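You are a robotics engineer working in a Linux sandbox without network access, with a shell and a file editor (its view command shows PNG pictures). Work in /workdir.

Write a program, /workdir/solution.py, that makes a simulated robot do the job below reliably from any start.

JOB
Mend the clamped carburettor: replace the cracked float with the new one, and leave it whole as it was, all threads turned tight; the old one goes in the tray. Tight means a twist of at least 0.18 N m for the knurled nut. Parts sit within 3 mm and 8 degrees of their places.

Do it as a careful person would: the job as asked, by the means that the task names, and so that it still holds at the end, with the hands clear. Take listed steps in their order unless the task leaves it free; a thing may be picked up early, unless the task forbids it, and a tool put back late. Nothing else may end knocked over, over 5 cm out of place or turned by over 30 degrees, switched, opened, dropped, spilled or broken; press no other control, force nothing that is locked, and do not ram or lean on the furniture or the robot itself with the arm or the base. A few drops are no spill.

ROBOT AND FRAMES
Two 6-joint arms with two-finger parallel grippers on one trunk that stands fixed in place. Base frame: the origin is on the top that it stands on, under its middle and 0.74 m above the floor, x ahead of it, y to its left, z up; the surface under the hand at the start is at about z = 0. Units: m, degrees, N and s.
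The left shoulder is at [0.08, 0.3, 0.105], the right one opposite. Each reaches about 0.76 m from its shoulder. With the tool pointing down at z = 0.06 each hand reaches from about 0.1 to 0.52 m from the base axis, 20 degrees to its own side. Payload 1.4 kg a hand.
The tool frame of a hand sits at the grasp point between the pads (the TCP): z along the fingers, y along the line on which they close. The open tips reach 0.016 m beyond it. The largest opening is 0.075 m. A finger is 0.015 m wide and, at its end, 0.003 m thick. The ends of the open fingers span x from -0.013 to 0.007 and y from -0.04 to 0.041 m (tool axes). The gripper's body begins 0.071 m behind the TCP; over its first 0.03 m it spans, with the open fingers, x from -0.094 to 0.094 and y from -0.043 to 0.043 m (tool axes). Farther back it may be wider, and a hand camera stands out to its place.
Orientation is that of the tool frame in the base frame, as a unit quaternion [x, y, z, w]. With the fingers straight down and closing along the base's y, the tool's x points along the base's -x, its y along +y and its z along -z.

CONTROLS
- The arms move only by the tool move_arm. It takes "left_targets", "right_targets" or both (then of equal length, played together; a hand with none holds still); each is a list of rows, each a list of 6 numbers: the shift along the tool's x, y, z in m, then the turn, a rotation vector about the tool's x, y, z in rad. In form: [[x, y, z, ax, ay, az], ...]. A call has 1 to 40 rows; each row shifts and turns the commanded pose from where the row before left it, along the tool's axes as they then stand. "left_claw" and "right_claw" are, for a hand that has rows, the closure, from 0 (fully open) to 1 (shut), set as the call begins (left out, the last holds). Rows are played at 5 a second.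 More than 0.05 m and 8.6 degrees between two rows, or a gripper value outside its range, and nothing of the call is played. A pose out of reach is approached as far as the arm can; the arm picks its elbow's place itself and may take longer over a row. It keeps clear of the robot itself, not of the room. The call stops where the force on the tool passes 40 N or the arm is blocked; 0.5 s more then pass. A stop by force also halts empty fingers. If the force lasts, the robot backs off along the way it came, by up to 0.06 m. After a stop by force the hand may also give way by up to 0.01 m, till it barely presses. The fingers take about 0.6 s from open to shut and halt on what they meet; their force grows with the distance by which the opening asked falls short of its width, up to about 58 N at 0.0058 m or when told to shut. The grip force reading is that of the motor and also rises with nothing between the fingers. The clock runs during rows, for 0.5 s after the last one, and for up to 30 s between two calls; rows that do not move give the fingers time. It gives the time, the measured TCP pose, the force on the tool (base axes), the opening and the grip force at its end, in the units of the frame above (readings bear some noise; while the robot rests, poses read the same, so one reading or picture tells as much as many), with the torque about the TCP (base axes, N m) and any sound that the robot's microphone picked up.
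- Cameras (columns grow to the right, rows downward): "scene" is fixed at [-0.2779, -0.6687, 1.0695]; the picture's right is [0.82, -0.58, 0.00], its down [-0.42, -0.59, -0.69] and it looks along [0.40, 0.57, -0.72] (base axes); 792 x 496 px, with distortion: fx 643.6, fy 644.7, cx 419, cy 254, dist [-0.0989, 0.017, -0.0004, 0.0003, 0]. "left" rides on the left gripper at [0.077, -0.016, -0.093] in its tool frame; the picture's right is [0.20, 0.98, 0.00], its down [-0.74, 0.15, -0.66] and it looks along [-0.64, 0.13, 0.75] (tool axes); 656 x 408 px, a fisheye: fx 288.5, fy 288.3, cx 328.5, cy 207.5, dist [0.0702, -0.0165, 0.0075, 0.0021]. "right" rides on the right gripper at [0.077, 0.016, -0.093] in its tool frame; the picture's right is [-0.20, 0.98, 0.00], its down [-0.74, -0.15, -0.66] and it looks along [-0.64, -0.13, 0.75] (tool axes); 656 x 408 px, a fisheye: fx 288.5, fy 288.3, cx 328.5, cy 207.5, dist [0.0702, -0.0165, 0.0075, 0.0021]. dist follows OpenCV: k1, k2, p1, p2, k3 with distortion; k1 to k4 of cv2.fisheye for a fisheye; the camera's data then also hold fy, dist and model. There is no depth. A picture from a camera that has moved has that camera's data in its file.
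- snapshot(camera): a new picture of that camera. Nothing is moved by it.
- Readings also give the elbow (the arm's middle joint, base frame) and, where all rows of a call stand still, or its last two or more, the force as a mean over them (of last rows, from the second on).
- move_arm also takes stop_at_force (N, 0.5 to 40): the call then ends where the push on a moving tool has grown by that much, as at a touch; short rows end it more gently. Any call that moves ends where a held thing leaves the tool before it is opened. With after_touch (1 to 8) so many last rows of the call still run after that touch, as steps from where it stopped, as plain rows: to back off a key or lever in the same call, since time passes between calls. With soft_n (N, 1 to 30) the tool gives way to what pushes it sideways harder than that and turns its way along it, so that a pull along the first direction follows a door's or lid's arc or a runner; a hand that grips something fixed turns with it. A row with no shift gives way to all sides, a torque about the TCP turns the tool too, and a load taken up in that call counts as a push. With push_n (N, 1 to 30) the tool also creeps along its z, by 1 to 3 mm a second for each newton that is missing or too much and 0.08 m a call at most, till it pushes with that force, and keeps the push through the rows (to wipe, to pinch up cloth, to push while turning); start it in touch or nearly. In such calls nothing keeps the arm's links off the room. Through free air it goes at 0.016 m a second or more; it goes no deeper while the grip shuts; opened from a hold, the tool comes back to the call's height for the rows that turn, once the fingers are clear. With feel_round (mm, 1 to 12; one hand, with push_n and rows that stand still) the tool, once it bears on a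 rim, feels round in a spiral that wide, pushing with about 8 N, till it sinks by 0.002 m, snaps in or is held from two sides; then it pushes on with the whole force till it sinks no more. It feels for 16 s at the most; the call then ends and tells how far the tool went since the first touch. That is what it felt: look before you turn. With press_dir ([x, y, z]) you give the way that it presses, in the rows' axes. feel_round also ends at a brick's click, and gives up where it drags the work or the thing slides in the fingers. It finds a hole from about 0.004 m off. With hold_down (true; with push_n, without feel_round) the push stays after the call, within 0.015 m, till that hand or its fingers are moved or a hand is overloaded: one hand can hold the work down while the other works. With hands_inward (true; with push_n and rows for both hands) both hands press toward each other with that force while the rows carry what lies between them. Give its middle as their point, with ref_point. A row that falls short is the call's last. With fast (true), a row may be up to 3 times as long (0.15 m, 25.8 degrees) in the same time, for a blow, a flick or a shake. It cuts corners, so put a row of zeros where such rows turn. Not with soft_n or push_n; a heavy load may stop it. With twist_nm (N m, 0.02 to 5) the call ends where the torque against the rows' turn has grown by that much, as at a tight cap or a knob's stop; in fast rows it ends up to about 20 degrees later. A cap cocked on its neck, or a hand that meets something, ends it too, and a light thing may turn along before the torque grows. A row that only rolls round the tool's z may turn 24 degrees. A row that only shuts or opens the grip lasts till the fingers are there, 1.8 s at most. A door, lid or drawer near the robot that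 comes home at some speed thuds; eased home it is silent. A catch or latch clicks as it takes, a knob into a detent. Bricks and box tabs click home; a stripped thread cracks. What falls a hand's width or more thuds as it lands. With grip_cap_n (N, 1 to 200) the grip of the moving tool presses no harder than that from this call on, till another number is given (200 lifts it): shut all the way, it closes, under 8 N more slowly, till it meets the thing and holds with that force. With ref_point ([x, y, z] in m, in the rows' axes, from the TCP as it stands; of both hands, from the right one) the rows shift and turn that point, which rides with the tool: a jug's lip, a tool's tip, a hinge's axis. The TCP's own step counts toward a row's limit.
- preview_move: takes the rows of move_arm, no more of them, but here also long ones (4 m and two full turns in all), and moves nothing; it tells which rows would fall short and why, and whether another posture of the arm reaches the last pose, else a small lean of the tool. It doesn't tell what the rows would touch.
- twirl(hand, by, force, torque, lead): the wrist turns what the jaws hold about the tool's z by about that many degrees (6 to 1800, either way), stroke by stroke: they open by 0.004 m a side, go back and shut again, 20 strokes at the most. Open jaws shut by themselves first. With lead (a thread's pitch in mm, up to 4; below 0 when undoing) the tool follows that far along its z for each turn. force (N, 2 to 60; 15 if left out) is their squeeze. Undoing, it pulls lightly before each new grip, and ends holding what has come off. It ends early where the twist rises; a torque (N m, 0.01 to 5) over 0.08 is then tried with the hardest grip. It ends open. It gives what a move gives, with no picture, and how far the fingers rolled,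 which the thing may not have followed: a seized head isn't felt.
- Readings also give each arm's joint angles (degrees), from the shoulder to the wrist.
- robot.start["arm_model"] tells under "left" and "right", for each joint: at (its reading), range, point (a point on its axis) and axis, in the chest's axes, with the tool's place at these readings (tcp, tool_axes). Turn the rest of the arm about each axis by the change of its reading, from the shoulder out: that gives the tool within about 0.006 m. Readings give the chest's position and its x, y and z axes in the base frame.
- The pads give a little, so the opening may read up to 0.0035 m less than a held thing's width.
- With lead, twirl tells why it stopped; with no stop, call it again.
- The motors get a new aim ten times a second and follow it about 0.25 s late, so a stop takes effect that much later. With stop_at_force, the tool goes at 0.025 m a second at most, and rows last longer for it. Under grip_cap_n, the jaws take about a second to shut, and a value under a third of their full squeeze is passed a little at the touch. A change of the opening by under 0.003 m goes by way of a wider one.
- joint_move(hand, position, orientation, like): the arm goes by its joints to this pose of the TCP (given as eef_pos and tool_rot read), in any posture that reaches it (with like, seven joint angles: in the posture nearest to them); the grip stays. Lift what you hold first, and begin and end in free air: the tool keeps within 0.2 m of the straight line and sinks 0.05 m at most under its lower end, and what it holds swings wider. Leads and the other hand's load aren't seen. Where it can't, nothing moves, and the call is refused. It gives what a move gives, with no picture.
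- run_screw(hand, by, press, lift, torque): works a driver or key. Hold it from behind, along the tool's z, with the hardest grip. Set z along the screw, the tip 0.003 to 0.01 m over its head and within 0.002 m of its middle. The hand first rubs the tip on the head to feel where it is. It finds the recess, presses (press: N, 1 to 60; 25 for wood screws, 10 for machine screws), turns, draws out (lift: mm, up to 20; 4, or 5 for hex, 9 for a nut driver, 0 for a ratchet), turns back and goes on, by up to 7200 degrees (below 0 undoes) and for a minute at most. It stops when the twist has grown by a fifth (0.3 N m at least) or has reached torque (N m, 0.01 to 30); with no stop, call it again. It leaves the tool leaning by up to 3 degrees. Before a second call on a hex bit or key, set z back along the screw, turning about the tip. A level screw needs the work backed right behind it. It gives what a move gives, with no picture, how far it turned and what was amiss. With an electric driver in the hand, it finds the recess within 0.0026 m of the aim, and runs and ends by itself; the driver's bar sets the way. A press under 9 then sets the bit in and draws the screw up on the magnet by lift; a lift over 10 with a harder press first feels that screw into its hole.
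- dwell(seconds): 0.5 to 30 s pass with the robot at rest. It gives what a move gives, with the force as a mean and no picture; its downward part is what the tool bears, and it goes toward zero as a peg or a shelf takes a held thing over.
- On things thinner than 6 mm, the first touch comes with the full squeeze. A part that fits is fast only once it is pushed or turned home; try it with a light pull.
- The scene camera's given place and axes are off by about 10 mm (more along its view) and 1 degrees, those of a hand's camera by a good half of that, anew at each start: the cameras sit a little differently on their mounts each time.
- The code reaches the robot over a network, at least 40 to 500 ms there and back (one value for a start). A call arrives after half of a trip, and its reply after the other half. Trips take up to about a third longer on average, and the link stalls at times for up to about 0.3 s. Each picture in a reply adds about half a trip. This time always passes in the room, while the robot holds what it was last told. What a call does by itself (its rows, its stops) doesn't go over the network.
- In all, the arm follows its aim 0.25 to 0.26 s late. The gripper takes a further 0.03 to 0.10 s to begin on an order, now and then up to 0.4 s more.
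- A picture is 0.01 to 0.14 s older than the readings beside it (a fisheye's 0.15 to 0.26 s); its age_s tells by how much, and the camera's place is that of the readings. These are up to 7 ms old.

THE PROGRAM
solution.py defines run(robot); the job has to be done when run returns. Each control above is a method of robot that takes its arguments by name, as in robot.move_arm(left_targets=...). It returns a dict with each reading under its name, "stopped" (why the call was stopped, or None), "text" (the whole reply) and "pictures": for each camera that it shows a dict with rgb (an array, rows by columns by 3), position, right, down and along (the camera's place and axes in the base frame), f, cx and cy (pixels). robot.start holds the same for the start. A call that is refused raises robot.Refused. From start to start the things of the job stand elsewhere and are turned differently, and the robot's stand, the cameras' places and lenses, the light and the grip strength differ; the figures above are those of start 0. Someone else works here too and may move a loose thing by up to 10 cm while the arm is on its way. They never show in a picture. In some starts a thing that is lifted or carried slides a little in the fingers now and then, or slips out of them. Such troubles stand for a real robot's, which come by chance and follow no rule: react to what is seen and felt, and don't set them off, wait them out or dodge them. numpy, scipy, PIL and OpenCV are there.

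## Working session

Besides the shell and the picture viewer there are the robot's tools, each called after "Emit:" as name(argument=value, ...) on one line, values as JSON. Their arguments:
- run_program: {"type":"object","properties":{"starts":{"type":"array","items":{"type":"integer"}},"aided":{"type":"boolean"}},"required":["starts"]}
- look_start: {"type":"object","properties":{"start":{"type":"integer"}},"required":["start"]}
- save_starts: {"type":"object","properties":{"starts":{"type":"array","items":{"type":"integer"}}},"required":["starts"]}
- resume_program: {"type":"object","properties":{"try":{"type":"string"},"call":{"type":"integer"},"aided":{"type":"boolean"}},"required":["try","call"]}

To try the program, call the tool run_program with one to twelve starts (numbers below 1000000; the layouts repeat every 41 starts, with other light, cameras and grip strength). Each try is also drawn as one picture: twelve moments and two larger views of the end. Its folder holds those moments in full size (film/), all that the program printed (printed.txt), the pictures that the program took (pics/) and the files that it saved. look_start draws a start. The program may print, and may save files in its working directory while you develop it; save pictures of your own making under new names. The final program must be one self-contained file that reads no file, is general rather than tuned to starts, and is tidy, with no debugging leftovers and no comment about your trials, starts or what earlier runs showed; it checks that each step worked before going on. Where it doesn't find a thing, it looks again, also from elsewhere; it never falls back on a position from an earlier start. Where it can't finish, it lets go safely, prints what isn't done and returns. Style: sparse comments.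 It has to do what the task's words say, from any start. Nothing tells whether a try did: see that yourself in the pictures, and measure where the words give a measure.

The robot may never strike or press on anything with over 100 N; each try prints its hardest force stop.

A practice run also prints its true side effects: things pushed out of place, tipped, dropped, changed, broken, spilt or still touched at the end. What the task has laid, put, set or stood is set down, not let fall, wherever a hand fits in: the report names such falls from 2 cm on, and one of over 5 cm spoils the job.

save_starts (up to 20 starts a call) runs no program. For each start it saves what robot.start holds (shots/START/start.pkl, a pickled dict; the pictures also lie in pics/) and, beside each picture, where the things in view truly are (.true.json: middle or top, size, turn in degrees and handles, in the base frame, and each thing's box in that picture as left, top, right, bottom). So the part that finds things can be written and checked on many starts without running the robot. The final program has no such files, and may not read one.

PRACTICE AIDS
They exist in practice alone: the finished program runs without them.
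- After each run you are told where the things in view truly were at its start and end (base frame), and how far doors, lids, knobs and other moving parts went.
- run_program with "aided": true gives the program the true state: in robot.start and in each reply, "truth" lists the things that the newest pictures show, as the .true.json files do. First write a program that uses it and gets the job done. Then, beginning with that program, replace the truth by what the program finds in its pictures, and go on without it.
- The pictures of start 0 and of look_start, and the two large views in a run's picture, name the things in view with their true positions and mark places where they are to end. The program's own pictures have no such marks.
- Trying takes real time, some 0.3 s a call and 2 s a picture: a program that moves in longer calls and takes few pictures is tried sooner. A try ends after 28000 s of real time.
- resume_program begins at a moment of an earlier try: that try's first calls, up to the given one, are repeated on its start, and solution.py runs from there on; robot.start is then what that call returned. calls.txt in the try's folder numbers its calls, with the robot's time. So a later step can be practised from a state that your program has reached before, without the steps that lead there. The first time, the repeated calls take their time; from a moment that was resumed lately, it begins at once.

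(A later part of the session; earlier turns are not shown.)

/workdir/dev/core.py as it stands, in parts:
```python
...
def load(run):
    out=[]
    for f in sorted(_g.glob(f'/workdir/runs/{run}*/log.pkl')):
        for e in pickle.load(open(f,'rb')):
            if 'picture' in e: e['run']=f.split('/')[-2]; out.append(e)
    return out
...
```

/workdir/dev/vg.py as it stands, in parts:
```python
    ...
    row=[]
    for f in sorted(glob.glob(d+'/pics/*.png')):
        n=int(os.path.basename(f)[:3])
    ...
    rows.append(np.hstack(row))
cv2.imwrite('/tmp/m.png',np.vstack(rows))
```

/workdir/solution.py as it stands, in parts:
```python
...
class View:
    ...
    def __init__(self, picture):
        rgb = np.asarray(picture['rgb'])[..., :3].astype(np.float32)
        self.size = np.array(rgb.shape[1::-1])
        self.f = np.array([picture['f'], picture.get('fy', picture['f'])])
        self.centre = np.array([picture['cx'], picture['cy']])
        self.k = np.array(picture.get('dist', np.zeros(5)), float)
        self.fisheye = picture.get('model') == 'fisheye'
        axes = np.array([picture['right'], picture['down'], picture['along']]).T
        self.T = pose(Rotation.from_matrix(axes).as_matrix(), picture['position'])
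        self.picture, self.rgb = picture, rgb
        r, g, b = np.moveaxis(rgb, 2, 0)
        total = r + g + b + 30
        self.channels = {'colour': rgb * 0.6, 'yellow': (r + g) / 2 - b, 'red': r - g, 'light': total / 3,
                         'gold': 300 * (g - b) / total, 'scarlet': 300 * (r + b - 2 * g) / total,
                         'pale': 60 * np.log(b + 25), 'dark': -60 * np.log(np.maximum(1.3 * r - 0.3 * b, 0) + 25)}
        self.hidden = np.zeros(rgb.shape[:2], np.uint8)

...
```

```bash
cd /workdir; sed -n 866,1283p solution.py
```

```text
# ---------------------------------------------------------------- the bench

HIGH = 0.15
# An outline seen from close by lies a little inside the true one, so the part seems farther off than it is.
NEAR_SCALE = 0.993
CELL = 4 * MM
CELLS = grid((0.2, 0), (0.24, 0.6), CELL)
TURNS = np.radians([0, 30, -30, 60, -60, 90, -90])
# The mast between the arms leans backward: middle, radius and top of some drums that hold it.
MAST = [((0, 0), 0.054, 0.065), ((-0.005, 0), 0.04, 0.14), ((-0.035, 0), 0.05, 0.25), ((-0.07, 0), 0.05, 0.36)]
# Points on a finger, and on the gripper's body and camera, in the tool frame.
FINGER, WRIST = (np.vstack([np.linspace(a, b, 7) for a, b in lines]) * MM for lines in (
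    (((-7, 3, 16), (-75, 18, -65)), ((7, 3, 16), (8, 25, -70))),
    (((-94, 0, -71), (-80, 60, -71)), ((8, 0, -80), (94, 0, -75)), ((94, 30, -75), (94, 30, -115)),
     ((-94, 0, -71), (-120, 0, -190)))))


def hand(opening=OPEN):
    return np.vstack([points for side in (-1, 1) for points in (finger(FINGER, side, opening), finger(WRIST, side, 0))])


class Bench:
    """Where things are known or thought to be, and how to move among them."""

    def __init__(self, robot):
        self.robot = robot
        self.arms = [Arm(robot, side) for side in ('left', 'right')]
        self.parts = self.nut, self.cup, self.old, self.new = make_parts()
        self.mounted = [self.old, self.cup, self.nut]
        self.carb = self.leaflet = self.tray = None
        self.leaflet_score, self.tray_score, self.scene_error = 0.25, 0.4, np.zeros(2)
        self.taken, self.rough = [], np.zeros(len(CELLS), bool)

    def gaps(self, P, ignore=()):
        """Least distance of some points from each of the things that stand about."""
        drums = list(MAST)
        for arm in self.arms:
            drums += [(arm.chain.base + (0, side), 0.06, 0.01) for side in (-0.06, 0.06)]
            drums.append((arm.chain.base, 0.068, 0.13) if arm in ignore else (arm.chain.base, 0.1, 0.5))
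        drums += [(p.place, p.radius, p.height) for p in self.parts if p.place is not None and p not in ignore]
        if self.tray is not None and 'tray' not in ignore:
            drums.append((self.tray[:2, 3], 0.07, 0.024))
        if self.carb is not None and 'carburettor' not in ignore:
            drums += [(self.carb[:2, 3], radius, top) for radius, top in ((0.075, 0.012), (0.05, 0.07), (0.028, 0.115))]
        gaps = [np.maximum(np.linalg.norm(P[:, :2] - xy, axis=1) - radius, P[:, 2] - top).min()
                for xy, radius, top in drums]
        return np.array(gaps + [self.off_leaflet(P).min() - 0.012])

    def off_leaflet(self, P):
        """How far each of some points lies outside the leaflet."""
        if self.leaflet is None:
            return np.ones(len(P))
        x, y, z = apply(inv(self.leaflet), P).T
        return np.max([np.abs(x) - 0.21, (z - 0.008) / 2 - y * 0.866, -y, y - 0.19, z - 0.265], 0)

    def headroom(self, arm, T):
        return self.gaps(apply(T, hand()), [arm, 'carburettor']).min()

    def in_tray(self, xy):
        return self.tray is not None and (np.abs(apply(inv(self.tray), [*xy, 0])[:2]) < [0.042, 0.032]).all()

    def on_carb(self, xy):
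        return dist(xy, self.carb[:3, 3]) < 0.03

    def strain(self, arm, poses, part=None):
        """How much speaks against some tool poses at one place; under 4 is good."""
        xy = poses[0][:2, 3]
        ignore = [arm, part] + ['tray'] * int(self.in_tray(xy)) + ['carburettor'] * self.on_carb(xy)
        gaps = np.min([self.gaps(apply(T, hand(part.opening if part else OPEN)), ignore) for T in poses], 0)
        snags = sum(dist(xy, T[:3, 3]) < 0.03 and swivel(T, poses[0]) < 17 * DEG for T in arm.snags)
        turn = abs(wrap(heading(poses[0]) - arm.chain.bearing(xy)))
        crowding = np.maximum(0.02 - gaps, 0).sum() / 0.006 + np.maximum(-gaps, 0).sum() / 0.002
        return turn / 2 + arm.lean(poses[-1]) / DEG + crowding + 4 * snags

    def stance(self, arm, xy, part=None):
        """Strain and heading of the best way for this arm to work at a place from straight above."""
        heights = (0.085, 0.138) if self.on_carb(xy) else (0.02, 0.055)
        return min((self.strain(arm, [down(xy, z, yaw) for z in heights], part), yaw)
                   for yaw in arm.chain.bearing(xy) + TURNS)

    def withdraw(self, arms):
        for arm in arms:
            if np.linalg.norm((arm.tool - self.home(arm))[:3, 3]) > 0.03:
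                self.swing(arm, self.home(arm))

    def travel(self, arm, goal):
        self.withdraw(other for other in self.arms if other is not arm)
        self.swing(arm, goal)

    def swing(self, arm, goal):
        if arm.astray:
            arm.glide(shifted(arm.tool, UP * max(0, min(0.03, HIGH - arm.tool[2, 3]))), free=False)
            arm.resume()
        for start in (arm.tool, backed(arm.tool, 0.05), shifted(arm.tool, (self.home(arm) - arm.tool)[:3, 3] / 4)):
            for route in self.routes(arm, start, goal):
                route = join([arm.tool, start], 0.01) + route
                if arm.reaches(route):
                    return arm.follow(route)
        arm.snags.append(goal)
        raise Blocked('the robot is in its own way')

    def routes(self, arm, start, goal):
        """Ways to rise, swing round the arm's base over everything but the leaflet, and come down; the best first."""
        chain, z = arm.chain, max(HIGH, goal[2, 3])
        if arm.load:
            z = max(z, STUD_TOP + 0.016 + apply(arm.grip, arm.load.solid)[:, 2].max())
        ends = np.array([(dist(T[:3, 3], chain.base), chain.bearing(T[:3, 3]),
                          wrap(heading(T) - chain.bearing(T[:3, 3]))) for T in (start, goal)])
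        if dist(start[:3, 3], goal[:3, 3]) < 0.025 and abs(ends[1, 2] - ends[0, 2]) < 10 * DEG:
            z = max(start[2, 3], goal[2, 3])
        options = []
        for tuck in [0.6] + [r for r in (0.32, 0.28, 0.24, 0.2, 0.16) if r < ends[:, 0].max()]:
            knots = [ends[0], *np.minimum(ends, [tuck, np.inf, np.inf]), ends[1]]
            polar = [ends[0]]
            for a, b in zip(knots, knots[1:]):
                rows = np.abs(b - a) / [0.03, 5.5 * DEG, 7 * DEG]
                polar += list(np.linspace(a, b, int(np.ceil(max(rows[0], rows[1] + rows[2]))) + 1)[1:])
            path = [down(chain.base + r * np.array([np.cos(b), np.sin(b)]), z, b + turn) for r, b, turn in polar]
            room = np.array([self.headroom(arm, T) for T in path])
            options.append((min(room.min() - min(room[0], room[-1], 0.025), -0.002) + tuck / 100, path))
        options.sort(key=lambda option: -option[0])
        return [join([start, path[0]], 0.02) + path[1:] + join([path[-1], goal], 0.02)
                for room, path in options if room > options[0][0] - 0.015]

    def home(self, arm):
        out = np.sign(arm.chain.base[1]) * 40 * DEG
        return down(arm.chain.base + 0.16 * np.array([np.cos(out), np.sin(out)]), HIGH, out)

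    def overview(self, picture):
        """Note the leaflet, the tray and the carburettor's likely places in a picture of the scene camera."""
        view = View(picture)
        view.T[:2, 3] += self.scene_error
        (score, T), = sweep(view, LEAFLET_PATTERN, grid((0.33, 0.15), (0.13, 0.3), 0.01),
                            np.arange(-126, -53, 4) * DEG, 1)
        if score > self.leaflet_score:
            self.leaflet, self.leaflet_score = T, min(score, 0.6)
        self.cover_leaflet(view)
        plates = sweep(view, PLATE_PATTERN, grid(*BENCH, 0.008), np.arange(0, 180, 15) * DEG)
        (score, T), = sweep(view, TRAY_PATTERN, grid(*BENCH, 0.012), np.arange(0, 180, 20) * DEG, 1)
        if score > self.tray_score:
            self.tray, self.tray_score = T, score
        return view, plates

    def fresh_overview(self):
        self.withdraw(self.arms)
        return self.overview(self.robot.snapshot(camera='scene')['pictures']['scene'])

    def cover_leaflet(self, view):
        if self.leaflet is not None:
            view.cover(view.hidden, inv(view.T) @ self.leaflet @ pose(None, [0, 0.015, 0]), LEAFLET, 0)
        return view

    def cover_carb(self, view):
        solids = [lathe((28, 0), (28, 66)), BODY, lathe((9, 66), (9, 108))]
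        for solid in solids + [part.solid + UP * part.seat for part in self.mounted]:
            view.cover(view.hidden, inv(view.T) @ self.carb, solid, 0)
        return view

    def cover_fixtures(self, view):
        view.cover(view.hidden, inv(view.T) @ self.carb, box(116, 96, 0, 8), 0)
        return self.cover_leaflet(self.cover_carb(view))

    def vantage(self, arm, xy, back=0.03):
        """A pose from which the hand's camera has a good view round a place."""
        bearing = arm.chain.bearing(xy)
        reach = np.clip(dist(xy, arm.chain.base) - back, 0.15, 0.32)
        for r in np.arange(reach, 0.149, -0.02):
            T = down(arm.chain.base + r * np.array([np.cos(bearing), np.sin(bearing)]), HIGH, bearing)
            if self.headroom(arm, T) > 0.02:
                break
        return T

    def nearest(self, xy):
        return min(self.arms, key=lambda arm: dist(xy, arm.chain.base))

    def lookouts(self, hints):
        """Bring a hand to one place after another to look from: over the hints first, then all over the bench."""
        posts = [(self.nearest(xy), xy, 0.03) for xy in hints]
        posts += [(arm, arm.chain.base + radius * pointing(-np.sign(arm.chain.base[1]) * bearing * DEG)[:2], 0)
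                  for radius, bearings in ((0.16, (-20, 25, 70)), (0.27, (-20, 25, 70)), (0.2, (-65, 100)))
                  for arm in self.arms for bearing in bearings]
        for arm, xy, back in posts:
            try:
                self.travel(arm, self.vantage(arm, xy, back))
            except Blocked:
                continue
            yield arm

    def fit_carb(self, view, guess, search=12):
        model, spread = carburettor_model(self.mounted), [0.01] * 3 + [3 * DEG] * 3
        first = Fit(view, model, inv(view.T) @ guess, spread, search)
        if first.count < 80 or first.shares[-1] < 0.4:
            return None
        # The plate alone leaves the tilt uncertain, and the top may then settle on wrong edges.
        fits = [Fit(view, model, nudge(first.T, np.radians([0, 0, 0, a, b, 0])), spread, reaches=(4, 3, 2, 2))
                for a, b in ((0, 0), (2, 0), (-2, 0), (0, 2), (0, -2))]
        fit = max([first] + fits, key=lambda fit: fit.count and fit.support + np.mean(fit.shares))
        return fit if fit.support > 0.45 and fit.shares[-1] > 0.65 else None

    def seek_carb(self, view, centre, half):
        for score, T in sweep(view, PLATE_PATTERN, grid(centre, half, 0.006), np.arange(0, 180, 7.5) * DEG, 2):
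            fits = [self.fit_carb(view, rolled(T, turn), 20) for turn in (0, np.pi / 2) if score > 0.35]
            if any(fits):
                return best(filter(None, fits))

    def place_carb(self, near):
        """Put the carburettor where the arms' sightings of it ask for the least joint offsets."""
        arms = [arm for arm in self.arms if arm.sighting]
        x = least_squares(lambda x: np.concatenate([arm.offsets_for(upright(x[:2], 0, x[2])) for arm in arms]),
                          [*near[:2, 3], heading(near)], diff_step=1e-3, max_nfev=8).x
        self.carb = upright(x[:2], 0, x[2])
        for arm in arms:
            arm.offsets = arm.offsets_for(self.carb)

    def find_carb(self, plates):
        for arm in self.lookouts(likeliest(plates, 0.45)):
            fit = self.seek_carb(self.cover_leaflet(arm.look()), arm.tool[:2, 3], 0.16)
            if fit and dist(arm.tool[:3, 3], (fit.view.T @ fit.T)[:3, 3]) > 0.065:
                self.travel(arm, self.vantage(arm, (fit.view.T @ fit.T)[:2, 3]))
                fit = self.seek_carb(self.cover_leaflet(arm.look()), arm.tool[:2, 3], 0.16)
            if fit:
                break
        else:
            raise GiveUp('the carburettor is nowhere to be seen')
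        for other in self.arms:
            other.sighting = None
        arm.register(fit.T)
        self.place_carb(fit.view.T @ fit.T)

    def survey(self):
        """Find the carburettor, correct the scene camera by it, and find the other things."""
        pictures = [self.robot.start['pictures']['scene']]
        plates = self.overview(pictures[0])[1]
        self.withdraw(self.arms)
        pictures.append(self.robot.snapshot(camera='scene')['pictures']['scene'])
        plates += self.overview(pictures[1])[1]
        self.find_carb(plates)
        for xy in likeliest(plates, 0.6)[:1]:
            if dist(xy, self.carb[:3, 3]) < 0.06:
                self.scene_error += self.carb[:2, 3] - xy
        self.leaflet_score, self.tray_score = 0.25, 0.4
        self.seek(self.new, [self.overview(picture)[0] for picture in pictures])

    def sight(self, arm):
        """Look at the carburettor, and correct the arm's offsets by it."""
        view, known = arm.look(), arm.sighting is not None
        if arm.load:
            self.check_grip(arm, view)
        fit = known and self.fit_carb(view, self.carb) or self.seek_carb(view, self.carb[:2, 3], 0.12)
        if not fit:
            self.find_carb(self.fresh_overview()[1])
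            raise Setback('the carburettor was not where it had been')
        T = min((rolled(fit.T, turn) for turn in (0, np.pi)),
                key=lambda T: abs(wrap(heading(view.T @ T) - heading(self.carb))))
        seen = view.T @ T
        shift = dist(apply(seen, UP * STUD_TOP), self.carb[:2, 3]) + 0.1 * abs(wrap(heading(seen) - heading(self.carb)))
        moved = shift > (0.025 if known else 0.075)
        for other in self.arms if moved else ():
            other.sighting = None
        arm.register(T)
        if moved or not known:
            self.place_carb(seen)
        arm.offsets = arm.offsets_for(self.carb)
        view.T = arm.tool @ arm.camera
        if moved:
            raise Setback('the carburettor has been moved')
        return view

    def gauge(self, view, part):
        """Measure how far a part stands over its seat; False if it is not seen on the carburettor."""
        seat = inv(view.T) @ shifted(self.carb, UP * part.seat)
        spread = [part.play, part.play, 2 * MM, 0.1 * DEG, 0.1 * DEG, 1e-4]
        fit = best(Fit(view, part.silhouette, seat @ pose(None, UP * lift * MM), spread, reaches=(3, 2, 2))
                   for lift in (0, 2, 4, 6, 8))
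        if fit.support > 0.5:
            part.lift = (inv(seat) @ fit.T)[2, 3]
        return fit.support > 0.5

    def check_grip(self, arm, view):
        """Measure how the load sits in the fingers, where it may have slid, and mask it in the view."""
        part, spread = arm.load, [4 * MM, 0.5 * MM, 4 * MM, 0.3 * DEG, DEG, 1e-4]
        fits = [Fit(view, part.model, inv(arm.camera) @ shifted(arm.grip, UP * slide * MM), spread, 9)
                for slide in (0, 6, 12, 18)]
        fit = fits[0] if fits[0].support > best(fits).support - 0.1 else best(fits)
        if fit.support > 0.35:
            arm.grip = arm.camera @ farther(fit.T, NEAR_SCALE)
        view.cover(view.hidden, inv(arm.camera) @ arm.grip, part.solid, 3)

    def spot(self, view, part, around, half, expected=None):
        """True pose of a loose part near a place, or None; a fit that bears out an earlier finding counts for more."""
        others = [p for p in self.parts if p is not part and p.place is not None and not p.fallen
                  and abs(p.finish[0] - part.finish[0]) < 10]
        floor = UP * (0 if expected is None else 0.7 * np.clip(part.footing(expected), -0.025, 0.025))
        view.T = shifted(view.T, -floor)
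        close = expected is not None and np.linalg.norm(part.centre(expected) - view.T[:3, 3]) < 8.5 * part.radius
        if part.fallen and close:
            view = view.halved()
        if part.fallen:
            stride = min(half / 2, 0.028)
            places = grid(around, half - stride / 2, stride)
            places = places[self.off_leaflet(np.pad(places, ((0, 0), (0, 1)))) > -stride]
            candidates = part.strays(view, places, stride)
        else:
            candidates = part.candidates(view, grid(around, half, 0.002))
        if expected is not None and all(dist(centre, around) > 0.012 for _, centre in candidates):
            candidates.append((0.5, part.centre(expected) - floor))
        found = [(part.bar - part.leniency, None)]
        for score, centre in candidates:
            if any(dist(centre, p.place) < p.radius + part.radius / 2 for p in others):
                continue
            duds = sum(dist(centre, xy) < 0.02 for xy in part.duds)
            prior = 0.2 * (score - 0.6) - 0.08 * duds
            fits = [(prior, fit) for fit in part.fits(view, centre)]
            if part.fallen and self.gaps(centre[None] * [1, 1, 0], [part, *self.arms]).min() < part.radius + 0.01:
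                fits += [(prior - 0.1, fit) for fit in part.loose_fits(view, [centre])]
            for bonus, fit in fits:
                T = view.T @ fit.T
                P = apply(T, part.solid)
                if expected is not None and dist(part.centre(T), around) < 0.025:
                    alike = T[:3, 2] @ expected[:3, 2]
                    bonus += (0.12 + 0.14 * duds) * ((abs(alike) if part.blind or part.reversible else alike) > 0.9)
                if abs(P[:, 2].min()) < 0.03 and self.off_leaflet(P).min() > -0.025:
                    found.append((part.merit(fit) + bonus - 6 * max(abs(P[:, 2].min()) - 0.01, 0), T))
        T = max(found, key=lambda f: f[0])[1]
        if T is not None:
            return shifted(part.posed(part.centre(T), part.top(view, T)) if part.fallen else T, floor)

    def perched(self, view, part):
        """True pose of a part that has fallen on top of the carburettor, or None."""
        xy, found = self.carb[:2, 3], [(0.53, None)]
        starts = [T for _, T in sweep(view, part.pattern, grid(xy, 0.024, 0.002), count=1, floor=part.seat + 3 * MM)]
        for fit in part.loose_fits(view, [part.centre(T) for T in starts + [upright(xy, part.seat + 3 * MM)]]):
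            T = view.T @ fit.T
            if self.on_carb(part.centre(T)) and -0.012 < part.footing(T) - part.seat < 0.028:
                found.append((part.merit(fit), T))
        T = max(found, key=lambda f: f[0])[1]
        return T if T is None else part.posed(part.centre(T), part.top(view, T))

    def scan(self, arm, part, around, half, expected=None):
        view, found = arm.look(), None
        if part.fallen and dist(arm.tool[:3, 3], self.carb[:3, 3]) < 0.06 and arm.tool[2, 3] > 0.11:
            found = self.perched(view, part)
        if found is None:
            if half > 0.05:
                (self.cover_carb if part.fallen else self.cover_fixtures)(view)
            found = self.spot(view, part, around, half, expected)
        return found

    def seek(self, part, scenes=()):
        """Find a part that is not where it was, or whose place is not yet known."""
        hints, part.place = [] if part.place is None else [part.place], None
        likely = [found for scene in scenes or self.fresh_overview()[:1]
                  for found in sweep(self.cover_fixtures(scene), part.pattern, grid(*BENCH, 0.003), count=2)]
        for part.leniency in (0, 0.07):
            for arm in self.lookouts(likeliest(likely, 0.55) + hints):
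                found = self.scan(arm, part, arm.tool[:2, 3], 0.18)
                if found is not None:
                    part.place = part.centre(found)[:2]
                    return
            part.duds, part.fallen = part.duds[:-2], True
        raise GiveUp(f'the {part.name} is nowhere to be seen')

    def find_tray(self, arm):
        """Look for the tray from where the hand is; the view if it shows."""
        view = self.cover_fixtures(arm.look())
        if arm.load:
            self.check_grip(arm, view)
        (score, T), = sweep(view, TRAY_PATTERN, grid(arm.tool[:2, 3], 0.15, 0.006), np.arange(0, 180, 9) * DEG, 1)
        spread = [0.02, 0.02, 0.01, DEG, DEG, 10 * DEG]
        guesses = [T @ upright((0, 0), z, turn) for z in (0, -0.008, 0.008) for turn in (0, np.pi / 2)]
        guesses += [] if self.tray is None else [self.tray]
        fit = best(Fit(view, tray_model, inv(view.T) @ guess, spread, 18, (8, 6, 4, 3, 2)) for guess in guesses)
        found = view.T @ fit.T
        if score > 0.35 and fit.support > 0.45:
            self.tray, self.tray_score = upright(found[:2, 3], found[2, 3], heading(found)), 1
            return view

    def seek_tray(self):
        self.tray, self.tray_score = None, 0.4
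        self.fresh_overview()
        for arm in self.lookouts([] if self.tray is None else [self.tray[:2, 3]]):
            if self.find_tray(arm):
                return
        raise GiveUp('the tray is nowhere to be seen')

    def note_clutter(self, view):
        """Note where the bench below the camera shows sharp edges."""
        cells = np.flatnonzero(np.linalg.norm(CELLS - view.T[:2, 3], axis=1) < 0.22)
        uv = view.pixels(inv(view.T), np.pad(CELLS[cells], ((0, 0), (0, 1))))
        self.rough[cells[view.shows(uv)]] = view.roughness(uv)[view.shows(uv)] > 30

    def clutter(self, spots, radius):
        """How cluttered the bench looks round some places, from 0 to 1."""
        count = (np.linalg.norm(spots[:, None] - CELLS[self.rough], axis=2) < radius).sum(1)
        return np.clip(count * CELL ** 2 / (np.pi * radius ** 2) / 0.05 - 0.2, 0, 1)

    def free_spot(self, part, arms, tilts=()):
        """A clear place on the bench, near the carburettor, where these arms can work, or the first can tilt its hand."""
        spots = grid((0.2, 0), (0.1, 0.44), 0.02)
        reach = np.array([np.linalg.norm(spots - arm.chain.base, axis=1) for arm in arms])
        room = np.array([self.gaps(np.array([[*xy, 0.0]]), [part, *arms]).min() for xy in spots]) - part.radius
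        cost = np.linalg.norm(spots - self.carb[:2, 3], axis=1) / 0.1 + np.maximum(0.06 - room, 0) / 0.01
        cost += (np.maximum(reach - 0.34, 0) + np.maximum(0.17 - reach, 0)).sum(0) / (0.005 if tilts else 0.03)
        cost += np.maximum(spots[:, 0] - 0.26, 0) / 0.04 + 12 * self.clutter(spots, part.radius + 0.018)
        for xy in self.taken:
            cost += 10 * (np.linalg.norm(spots - xy, axis=1) < 0.05)
        for side in (-0.12, -0.05, 0.05, 0.12) if tilts else ():
            cost += 5 * self.clutter(spots + unit(spots - arms[0].chain.base)[:, ::-1] * [side, -side], 0.055)

        def strain(arm, xy):
            if not tilts:
                return self.stance(arm, xy, part)[0]
            return sum(self.strain(arm, [down(xy, 0.02, arm.chain.bearing(xy) + np.pi / 2, tilt)], part) for tilt in tilts)

        ranked = cost.argsort()[:60 if tilts else 8]
        return spots[min(ranked, key=lambda i: cost[i] + sum(strain(arm, spots[i]) for arm in arms))]
```

View /workdir/runs/047_start112/film.png

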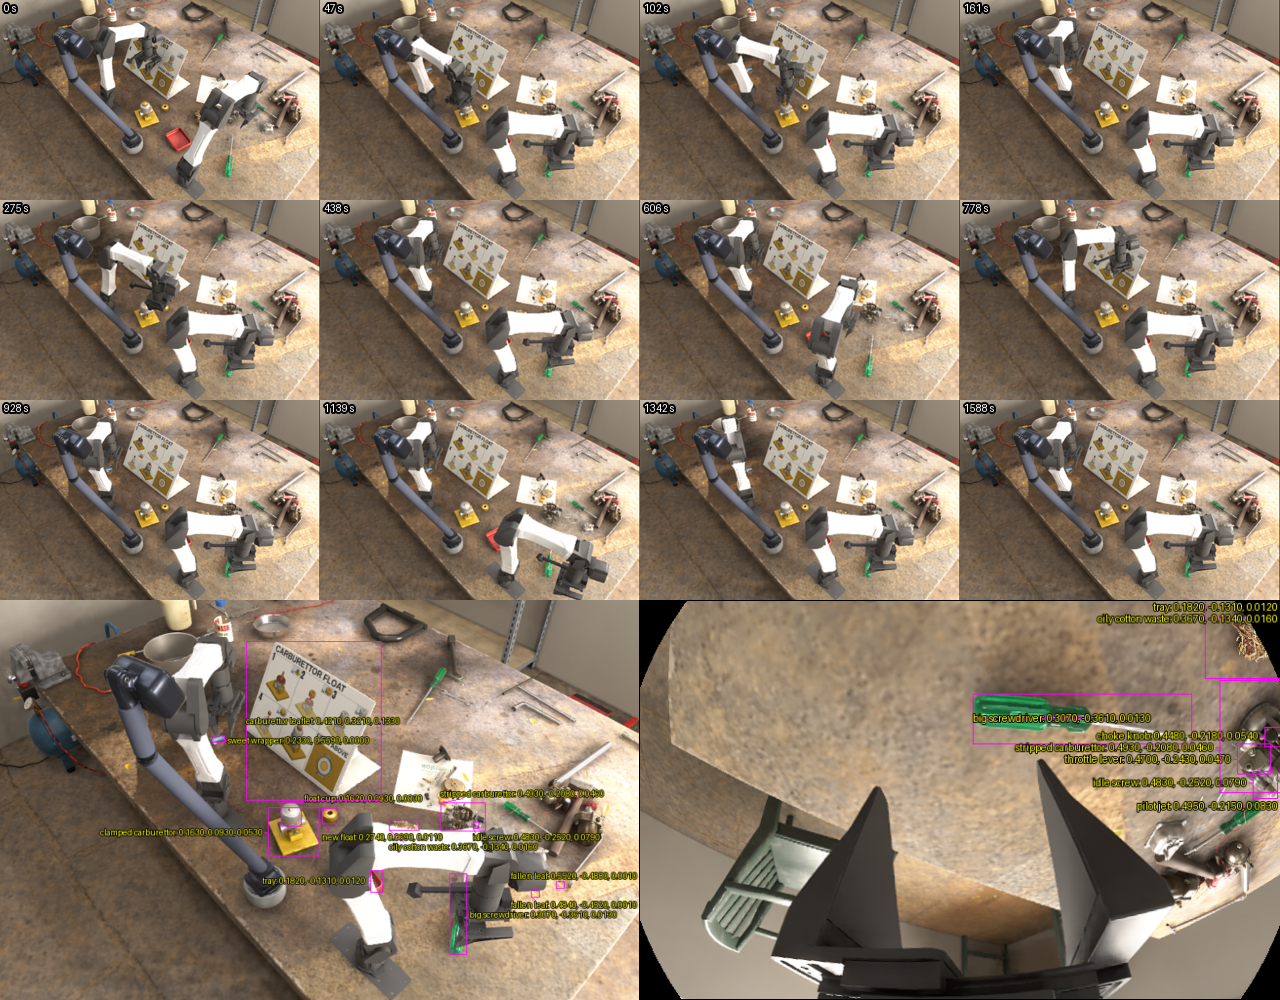

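View /workdir/runs/047_start115/film.png

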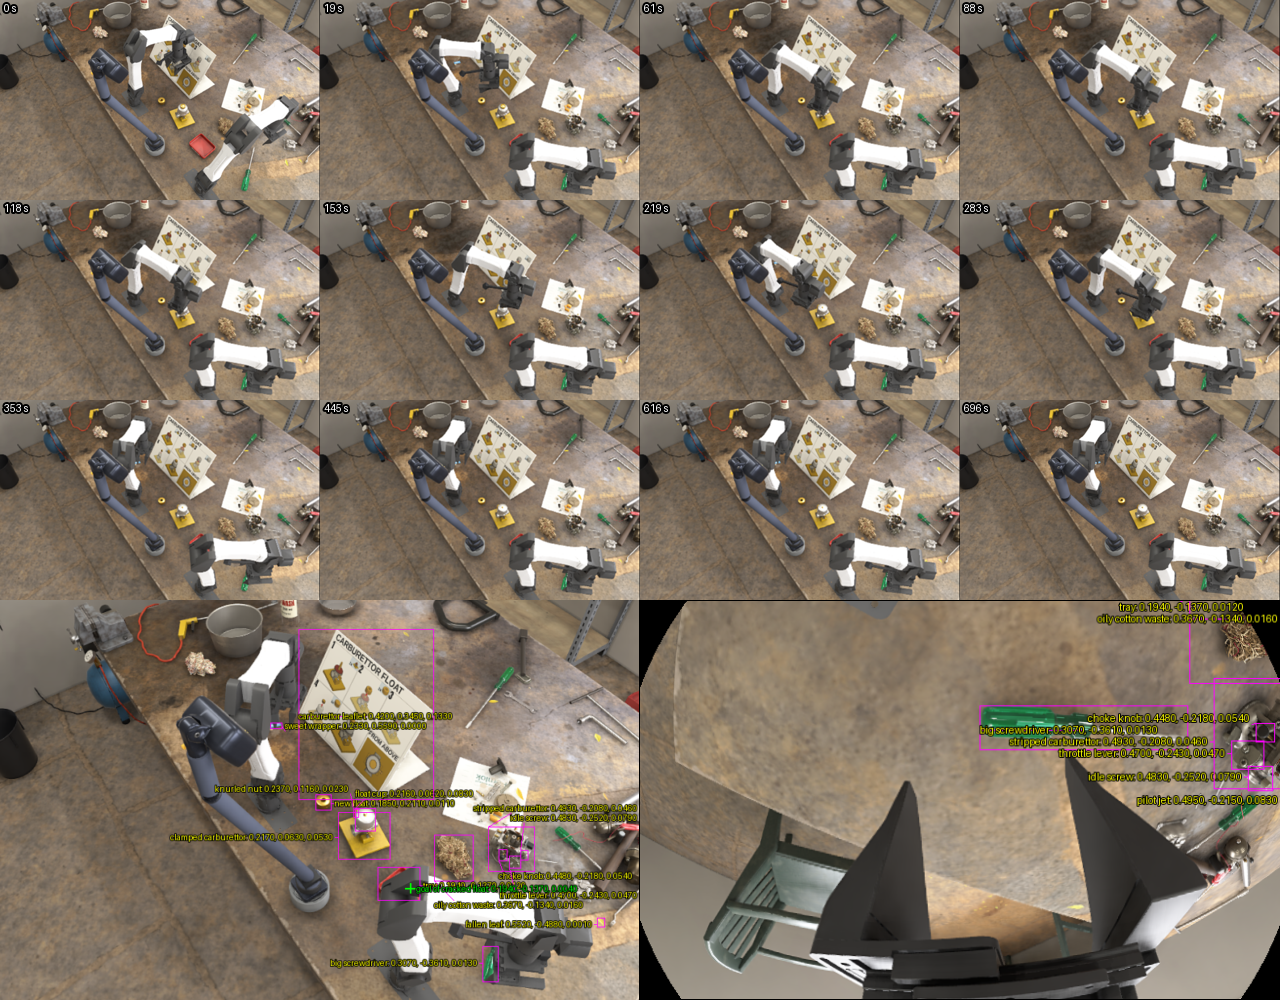

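```bash
cd /workdir; cat > dev/vh.py <<'EOF'
import sys,cv2,numpy as np,glob,json,os
# vh.py run x y z from_call [maxdist] : crops round a true point in the hand pictures
d=glob.glob('runs/'+sys.argv[1])[0]; P=np.array(list(map(float,sys.argv[2:5]))); n0=int(sys.argv[5]); md=float(sys.argv[6]) if len(sys.argv)>6 else .3
row=[]
for f in sorted(glob.glob(d+'/pics/*.png')):
    n=int(os.path.basename(f)[:3])
    if 'scene' in f or n<n0: continue
    j=json.load(open(f[:-4]+'.json'))
    p=P-np.array(j['position'])
    if np.linalg.norm(p)>md: continue
    q=np.array([p@np.array(j[k]) for k in('right','down','along')])
    r=np.hypot(q[0],q[1]); th=np.arctan2(r,q[2])
    u,v=int(j['cx']+j['f']*th*q[0]/r),int(j['cy']+j['f']*th*q[1]/r)
    if not(0<u<656 and 0<v<408): continue
    im=cv2.copyMakeBorder(cv2.imread(f),70,70,70,70,0)
    c=cv2.resize(im[v:v+140,u:u+140],(240,240),interpolation=cv2.INTER_CUBIC); cv2.putText(c,os.path.basename(f)[:-4],(2,14),0,.5,(0,0,255),2); row.append(c)
print(len(row)); row=row[:15]
while len(row)%5: row.append(row[0]*0)
cv2.imwrite(sys.argv[7] if len(sys.argv)>7 else '/tmp/m.png',np.vstack([np.hstack(row[i:i+5]) for i in range(0,len(row),5)]))
EOF
timeout 60 python dev/vh.py 047_start112 0.2 0.127 0.018 60 0.3 /tmp/m1.png;  timeout 60 python dev/vh.py 047_start115 0.237 0.116 0.023 60 0.3 /tmp/m2.png; sed -n 1284,1555p solution.py
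```

```text
36
21
# ---------------------------------------------------------------- handling

SQUEEZE = 40
TILT = 38 * DEG
SQUARE = 12 * DEG


def quarters(pitch):
    """By how many quarter turns a load of this pitch is off upright once a tilting hand has laid it down."""
    return np.sign(pitch) * np.ceil(max(abs(pitch) - TILT - 24 * DEG, 0) / (np.pi / 2))


def grasp_pose(part, where, yaw, tilt):
    """Tool pose with the pads well over the middle of a part, and the fingertips clear of its floor."""
    T = down((0, 0), 0, yaw, tilt)
    T = backed(shifted(T, part.centre(where)), 5 * MM)
    floor = part.footing(where)
    lowest = max(floor + 3 * MM, GASKET + 7 * MM if floor > GASKET / 2 else -1)
    return shifted(T, UP * max(0, lowest - apply(T, TIP_CORNERS)[:, 2].min()))


def clear_of(part, where, goal, gap):
    """A grasp pose drawn back till the fingertips are a gap away from the part."""
    return backed(goal, TIP + gap - apply(inv(goal) @ where, part.solid)[:, 2].min())


class Handler(Bench):
    """Taking parts up and setting them down."""

    def holding(self, arm, xy, z, yaw):
        """Tool pose that holds the load upright, with its underside at a place."""
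        return upright(xy, z, yaw) @ inv(arm.grip)

    def resting(self, arm, xy, yaw, floor=None):
        """Tool pose that lays the load on a floor or the bench, as near to upright as the hand can tilt it."""
        floor = arm.floor if floor is None else floor
        T = down((0, 0), 0, yaw, np.clip(arm.pitch - quarters(arm.pitch) * np.pi / 2, -TILT, TILT))
        lowest = apply(T, np.vstack([apply(arm.grip, arm.load.solid), TIP_CORNERS]))[:, 2].min()
        return shifted(T, [*(xy - arm.load.centre(T @ arm.grip)[:2]), floor - lowest])

    def carb_stance(self, arm):
        return self.stance(arm, self.carb[:2, 3])

    def carb_arms(self):
        """The arms that can work on the carburettor, the nearer one first; only that one can turn all the way round."""
        near = self.nearest(self.carb[:2, 3])
        return [near] + [arm for arm in self.arms if arm is not near and self.carb_stance(arm)[0] < 1.5]

    def table_arms(self, xy, part=None, slack=0):
        """The arms that can work at a place on the bench, the better one first."""
        strains = {arm: self.stance(arm, xy, part)[0] + 100 * arm.barred(xy) for arm in self.arms}
        ranked = sorted(self.arms, key=lambda arm: strains[arm] + 10 * dist(xy, arm.chain.base))
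        return [arm for arm in ranked if strains[arm] <= max(1.5, strains[ranked[0]]) + slack]

    def inspect(self, arm, part, yaw):
        """Look from above at the part on top of the carburettor; if it is not there, it has fallen."""
        xy = self.carb[:2, 3]
        for turn in (0, -np.sign(wrap(yaw - arm.chain.bearing(xy)) or 1) * 40 * DEG):
            self.travel(arm, down(xy, HIGH, yaw + turn))
            if self.gauge(self.sight(arm), part):
                return self.travel(arm, down(xy, HIGH, yaw)) if turn else None
        self.mounted.pop().lose(xy)
        raise Setback(f'the {part.name} is not seen on the carburettor')

    def close_on(self, arm, part, where, goal):
        if arm.tool[2, 3] - goal[2, 3] > 10 * MM or not arm.shut(part, SQUEEZE):
            arm.snags.append(goal)
            arm.release()
            arm.glide(clear_of(part, where, goal, 0.019), 0.012, free=False)
            raise Setback(f'the fingers missed the {part.name}')
        arm.hold(part, where)

    def grasp(self, arm, part, where, goal):
        """Come down over a part that lies at a true pose, and close on it."""
        above, near = clear_of(part, where, goal, 4 * MM), backed(goal, 8 * MM)
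        arm.follow(line(arm.tool, above, 0.012) + line(above, near, 6 * MM), opening=part.opening)
        arm.follow(line(near, shifted(goal, 0.5 * np.clip((near - arm.tool)[:3, 3], -5 * MM, 5 * MM)), 4 * MM))
        if arm.tool[2, 3] < goal[2, 3] - 3 * MM:
            arm.glide(goal, 2 * MM)
        self.close_on(arm, part, where, goal)

    def take_off(self, arm, part):
        yaw = self.carb_stance(arm)[1]
        self.inspect(arm, part, yaw)
        xy = self.carb[:2, 3]
        where = upright(xy, part.seat + part.lift)
        self.grasp(arm, part, where, grasp_pose(part, where, yaw, 0))
        self.mounted.pop()
        arm.glide(self.holding(arm, xy, STUD_TOP + 0.014, yaw), 5 * MM)
        self.sight(arm)

    def plan_grasp(self, arm, part, where):
        """The best grasp across a part's round side."""
        axis, options = where[:3, 2], []
        yaws = arm.chain.bearing(part.place) + np.arange(-105, 106, 15) * DEG
        if abs(axis[2]) < 0.95:
            yaws = np.arctan2(axis[1], axis[0]) + np.array([0, np.pi])
        for yaw, tilt, aside in product(yaws, (0, -20 * DEG, 20 * DEG, -TILT, TILT), (0, -8 * MM, 8 * MM)):
            goal = grasp_pose(part, where, yaw, tilt) @ pose(None, [0, aside, 0])
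            cost = 5 * (abs(leaning(axis, yaw) + tilt) > SQUARE) + 3 * abs(tilt) / TILT + abs(aside) / (4 * MM)
            cost += 0.5 * (swivel(goal, arm.tool) > 10 * DEG)
            strain = self.strain(arm, [goal, backed(goal, 0.04)], part)
            if strain < 24:
                options.append((cost + strain, goal))
        for _, goal in sorted(options, key=lambda option: option[0])[:30]:
            above = clear_of(part, where, goal, 0.025)
            if arm.reaches(self.routes(arm, arm.tool, above)[0] + line(above, goal, 0.02)):
                return goal
        arm.bars.append(part.place)
        if min(other.barred(part.place) for other in self.arms) > 1:
            raise GiveUp(f'the {part.name} lies where no hand can get at it')
        raise Setback(f'the {arm.side} hand cannot get at the {part.name}')

    def pick(self, arm, part):
        if arm.sighting is None:
            self.travel(arm, self.vantage(arm, self.carb[:2, 3]))
            self.sight(arm)
        self.travel(arm, self.vantage(arm, part.place, 0))
        where = self.scan(arm, part, part.place, 0.13)
        if where is None:
            before = part.place
            self.seek(part)
            if dist(before, part.place) < 0.025:
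                arm.bars.append(part.place)
            raise Setback(f'the {part.name} was not seen where it had been')
        part.place = part.centre(where)[:2]
        if arm not in self.table_arms(part.place, part, 3):
            raise Setback(f'the {part.name} is out of the {arm.side} hand\'s reach')
        goal = self.plan_grasp(arm, part, where)
        for _ in range(3):
            self.travel(arm, clear_of(part, where, goal, 0.025))
            where = self.scan(arm, part, part.place, 0.03, where)
            if where is None:
                part.duds.append(part.place)
                raise Setback(f'the {part.name} has been moved')
            part.place, before = part.centre(where)[:2], goal
            goal = self.plan_grasp(arm, part, where)
            if swivel(before, goal) < 18 * DEG:
                self.grasp(arm, part, where, goal)
                part.fallen = where[2, 2] < 0.95 or abs(arm.pitch) > SQUARE
                if self.on_carb(goal[:3, 3]):
                    arm.glide(shifted(arm.tool, UP * max(HIGH - arm.tool[2, 3], 0.01)), 5 * MM)
                else:
                    arm.floor = 0.6 * part.footing(where)
                return
        raise Setback(f'it is not clear how the {part.name} lies')

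    def lower(self, arm, goal):
        """Lower the load till it stands; False if something holds it up well above the goal."""
        poses = line(arm.tool, shifted(goal, UP * 0.012), 0.015)
        for depth in (-9 * MM, -16 * MM, -23 * MM):
            arm.follow(poses + line(poses[-1] if poses else arm.tool, shifted(goal, UP * depth), 3 * MM), free=False)
            height, poses = arm.tool[2, 3] - goal[2, 3], []
            if height - depth > (3 * MM if arm.force[2] > 3 else 7 * MM):
                break
        landed = height < 0.015 and not arm.short
        if landed and quarters(arm.pitch):
            # A slack grip lets a load that stands on its edge settle flat.
            arm.play([arm.command] * 3, opening=0, grip_cap_n=4)
        arm.relax()
        return landed

    def regrip(self, arm, yaw):
        """Let go of the load and take it from the other side; the open fingers keep it from rolling away."""
        part, lean, tilt = arm.load, quarters(arm.pitch) * np.pi / 2, -leaning(-arm.tool[:3, 2], yaw)
        swing = pointing(yaw) * part.radius * np.sin(lean - leaning(arm.carried[:3, 2], yaw))
        where = part.posed(part.centre(arm.carried) + swing, pointing(yaw, lean))
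        arm.release(part.opening)
        part.lose(part.centre(where))
        path = [grasp_pose(part, where, yaw, t) for t in np.linspace(tilt, -np.sign(lean) * TILT, 16)]
        arm.follow([shifted(T, UP * 4 * MM) for T in path], free=False)
        seen = self.spot(arm.look(), part, part.place, 0.03, where)
        if seen is not None and np.linalg.norm(part.centre(seen) - part.centre(where)) < 0.04:
            where = part.posed(part.centre(seen), (where if abs(seen[:3, 2] @ where[:3, 2]) > 0.7 else seen)[:3, 2])
        goal = grasp_pose(part, where, yaw, -np.sign(lean) * TILT)
        arm.glide(goal, 2 * MM, free=False)
        self.close_on(arm, part, where, goal)
        arm.glide(shifted(arm.tool, UP * 0.025))
        self.check_grip(arm, arm.look())

    def park(self, arm, arms):
        """Set the load down within reach of these arms; where it is held askew, tip it upright by quarter turns."""
        part, tipped = arm.load, abs(arm.pitch) > SQUARE
        wishes = (part, [arm], (-TILT, TILT)) if tipped else (part, arms)
        xy = self.free_spot(*wishes)
        for _ in range(4):
            self.travel(arm, down(xy, HIGH, arm.chain.bearing(xy) if tipped else self.stance(arm, xy, part)[1]))
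            view = self.cover_fixtures(arm.look())
            self.check_grip(arm, view)
            self.note_clutter(view)
            xy = self.free_spot(*wishes)
            if dist(xy, arm.tool[:3, 3]) < 0.035:
                break
        if tipped:
            yaw = arm.chain.bearing(xy) + np.pi / 2
            self.travel(arm, shifted(self.resting(arm, xy, yaw), UP * 0.06))
        else:
            yaw = self.stance(arm, xy, part)[1]
            if dist(xy, arm.tool[:3, 3]) > 0.035:
                self.travel(arm, down(xy, HIGH, yaw))
        for last in (False, False, False, True):
            if not self.lower(arm, self.resting(arm, xy, yaw)):
                self.taken.append(xy)
                raise Setback(f'something lies where the {part.name} was to stand')
            if last or not quarters(arm.pitch):
                break
            self.regrip(arm, yaw)
            arm.glide(shifted(self.resting(arm, xy, yaw), UP * 0.025))
        part.place = part.centre(arm.carried)[:2]
        arm.release()
        if tipped:
            arm.glide(backed(arm.tool, 0.045), 0.01, free=False)

    def obtain(self, part, arms):
        """Get a part square into the hand of one of these arms, by way of the bench if need be."""
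        for _ in range(14):
            arm = next((arm for arm in self.arms if arm.load is part), None)
            if arm in arms and not part.fallen:
                return arm
            if arm:
                self.park(arm, [arm, arms[0]])
                continue
            if part.place is None and part not in self.mounted:
                self.seek(part)
            able = self.carb_arms() if part in self.mounted else self.table_arms(part.place, part)
            arm = next((arm for arm in able if arm in arms), able[0])
            (self.take_off if part in self.mounted else self.pick)(arm, part)
        raise GiveUp(f'the {part.name} cannot be got hold of')

    def align(self, arm, z, yaw):
        """Bring the load over the stud from a little higher up; gives the point that was aimed at."""
        xy = self.carb[:2, 3]
        aim = xy.copy()
        for again in (True, True, False):
            high = self.holding(arm, aim, z + 8 * MM, yaw)
            arm.follow(line(arm.tool, high, 4 * MM) + line(high, self.holding(arm, aim, z, yaw), 2.7 * MM))
            miss = arm.carried[:2, 3] - xy
            if np.linalg.norm(miss) < 1.1 * MM or not again:
                return aim
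            aim -= 0.3 * miss

    def circle(self, arm, z, yaw):
        """Feel for the hole in a spiral, bearing lightly on the stud."""
        turns = np.linspace(0, 1, 25)[1:]
        ring = (1 + 3.5 * turns) * MM * np.exp(6j * np.pi * turns)
        points = self.carb[:2, 3] + np.r_[np.c_[ring.real, ring.imag], np.zeros((2, 2))]
        arm.follow([self.holding(arm, xy, z, yaw) for xy in points], free=False)

    def put_on(self, part, entry):
        """Slide a part down over the stud; entry is its height where its hole meets the stud's top."""
        arm = self.obtain(part, self.carb_arms())
        xy, yaw = self.carb[:2, 3], self.carb_stance(arm)[1]
        self.travel(arm, self.holding(arm, xy, STUD_TOP + 0.014, yaw))
        self.sight(arm)
        if entry < STUD_TOP - 0.01:
            arm.glide(self.holding(arm, xy, entry + 0.02, yaw))
            self.sight(arm)
        aim = self.align(arm, entry + 5 * MM, yaw)
        arm.glide(self.holding(arm, aim, entry - 9 * MM, yaw), 2.5 * MM, free=False)
        if arm.carried[2, 3] > entry - 4.5 * MM:
            self.circle(arm, entry - 9 * MM, yaw)
        if arm.carried[2, 3] < entry - 4.5 * MM:
            arm.glide(self.holding(arm, xy, part.seat - 6 * MM, yaw), 4 * MM, free=False)
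        if arm.carried[2, 3] > part.seat + 4 * MM:
            raise Setback(f'the {part.name} does not go down over the stud')
        arm.relax()
        arm.release()
        part.lift = 0.0
        self.mounted.append(part)


# ---------------------------------------------------------------- the job
```

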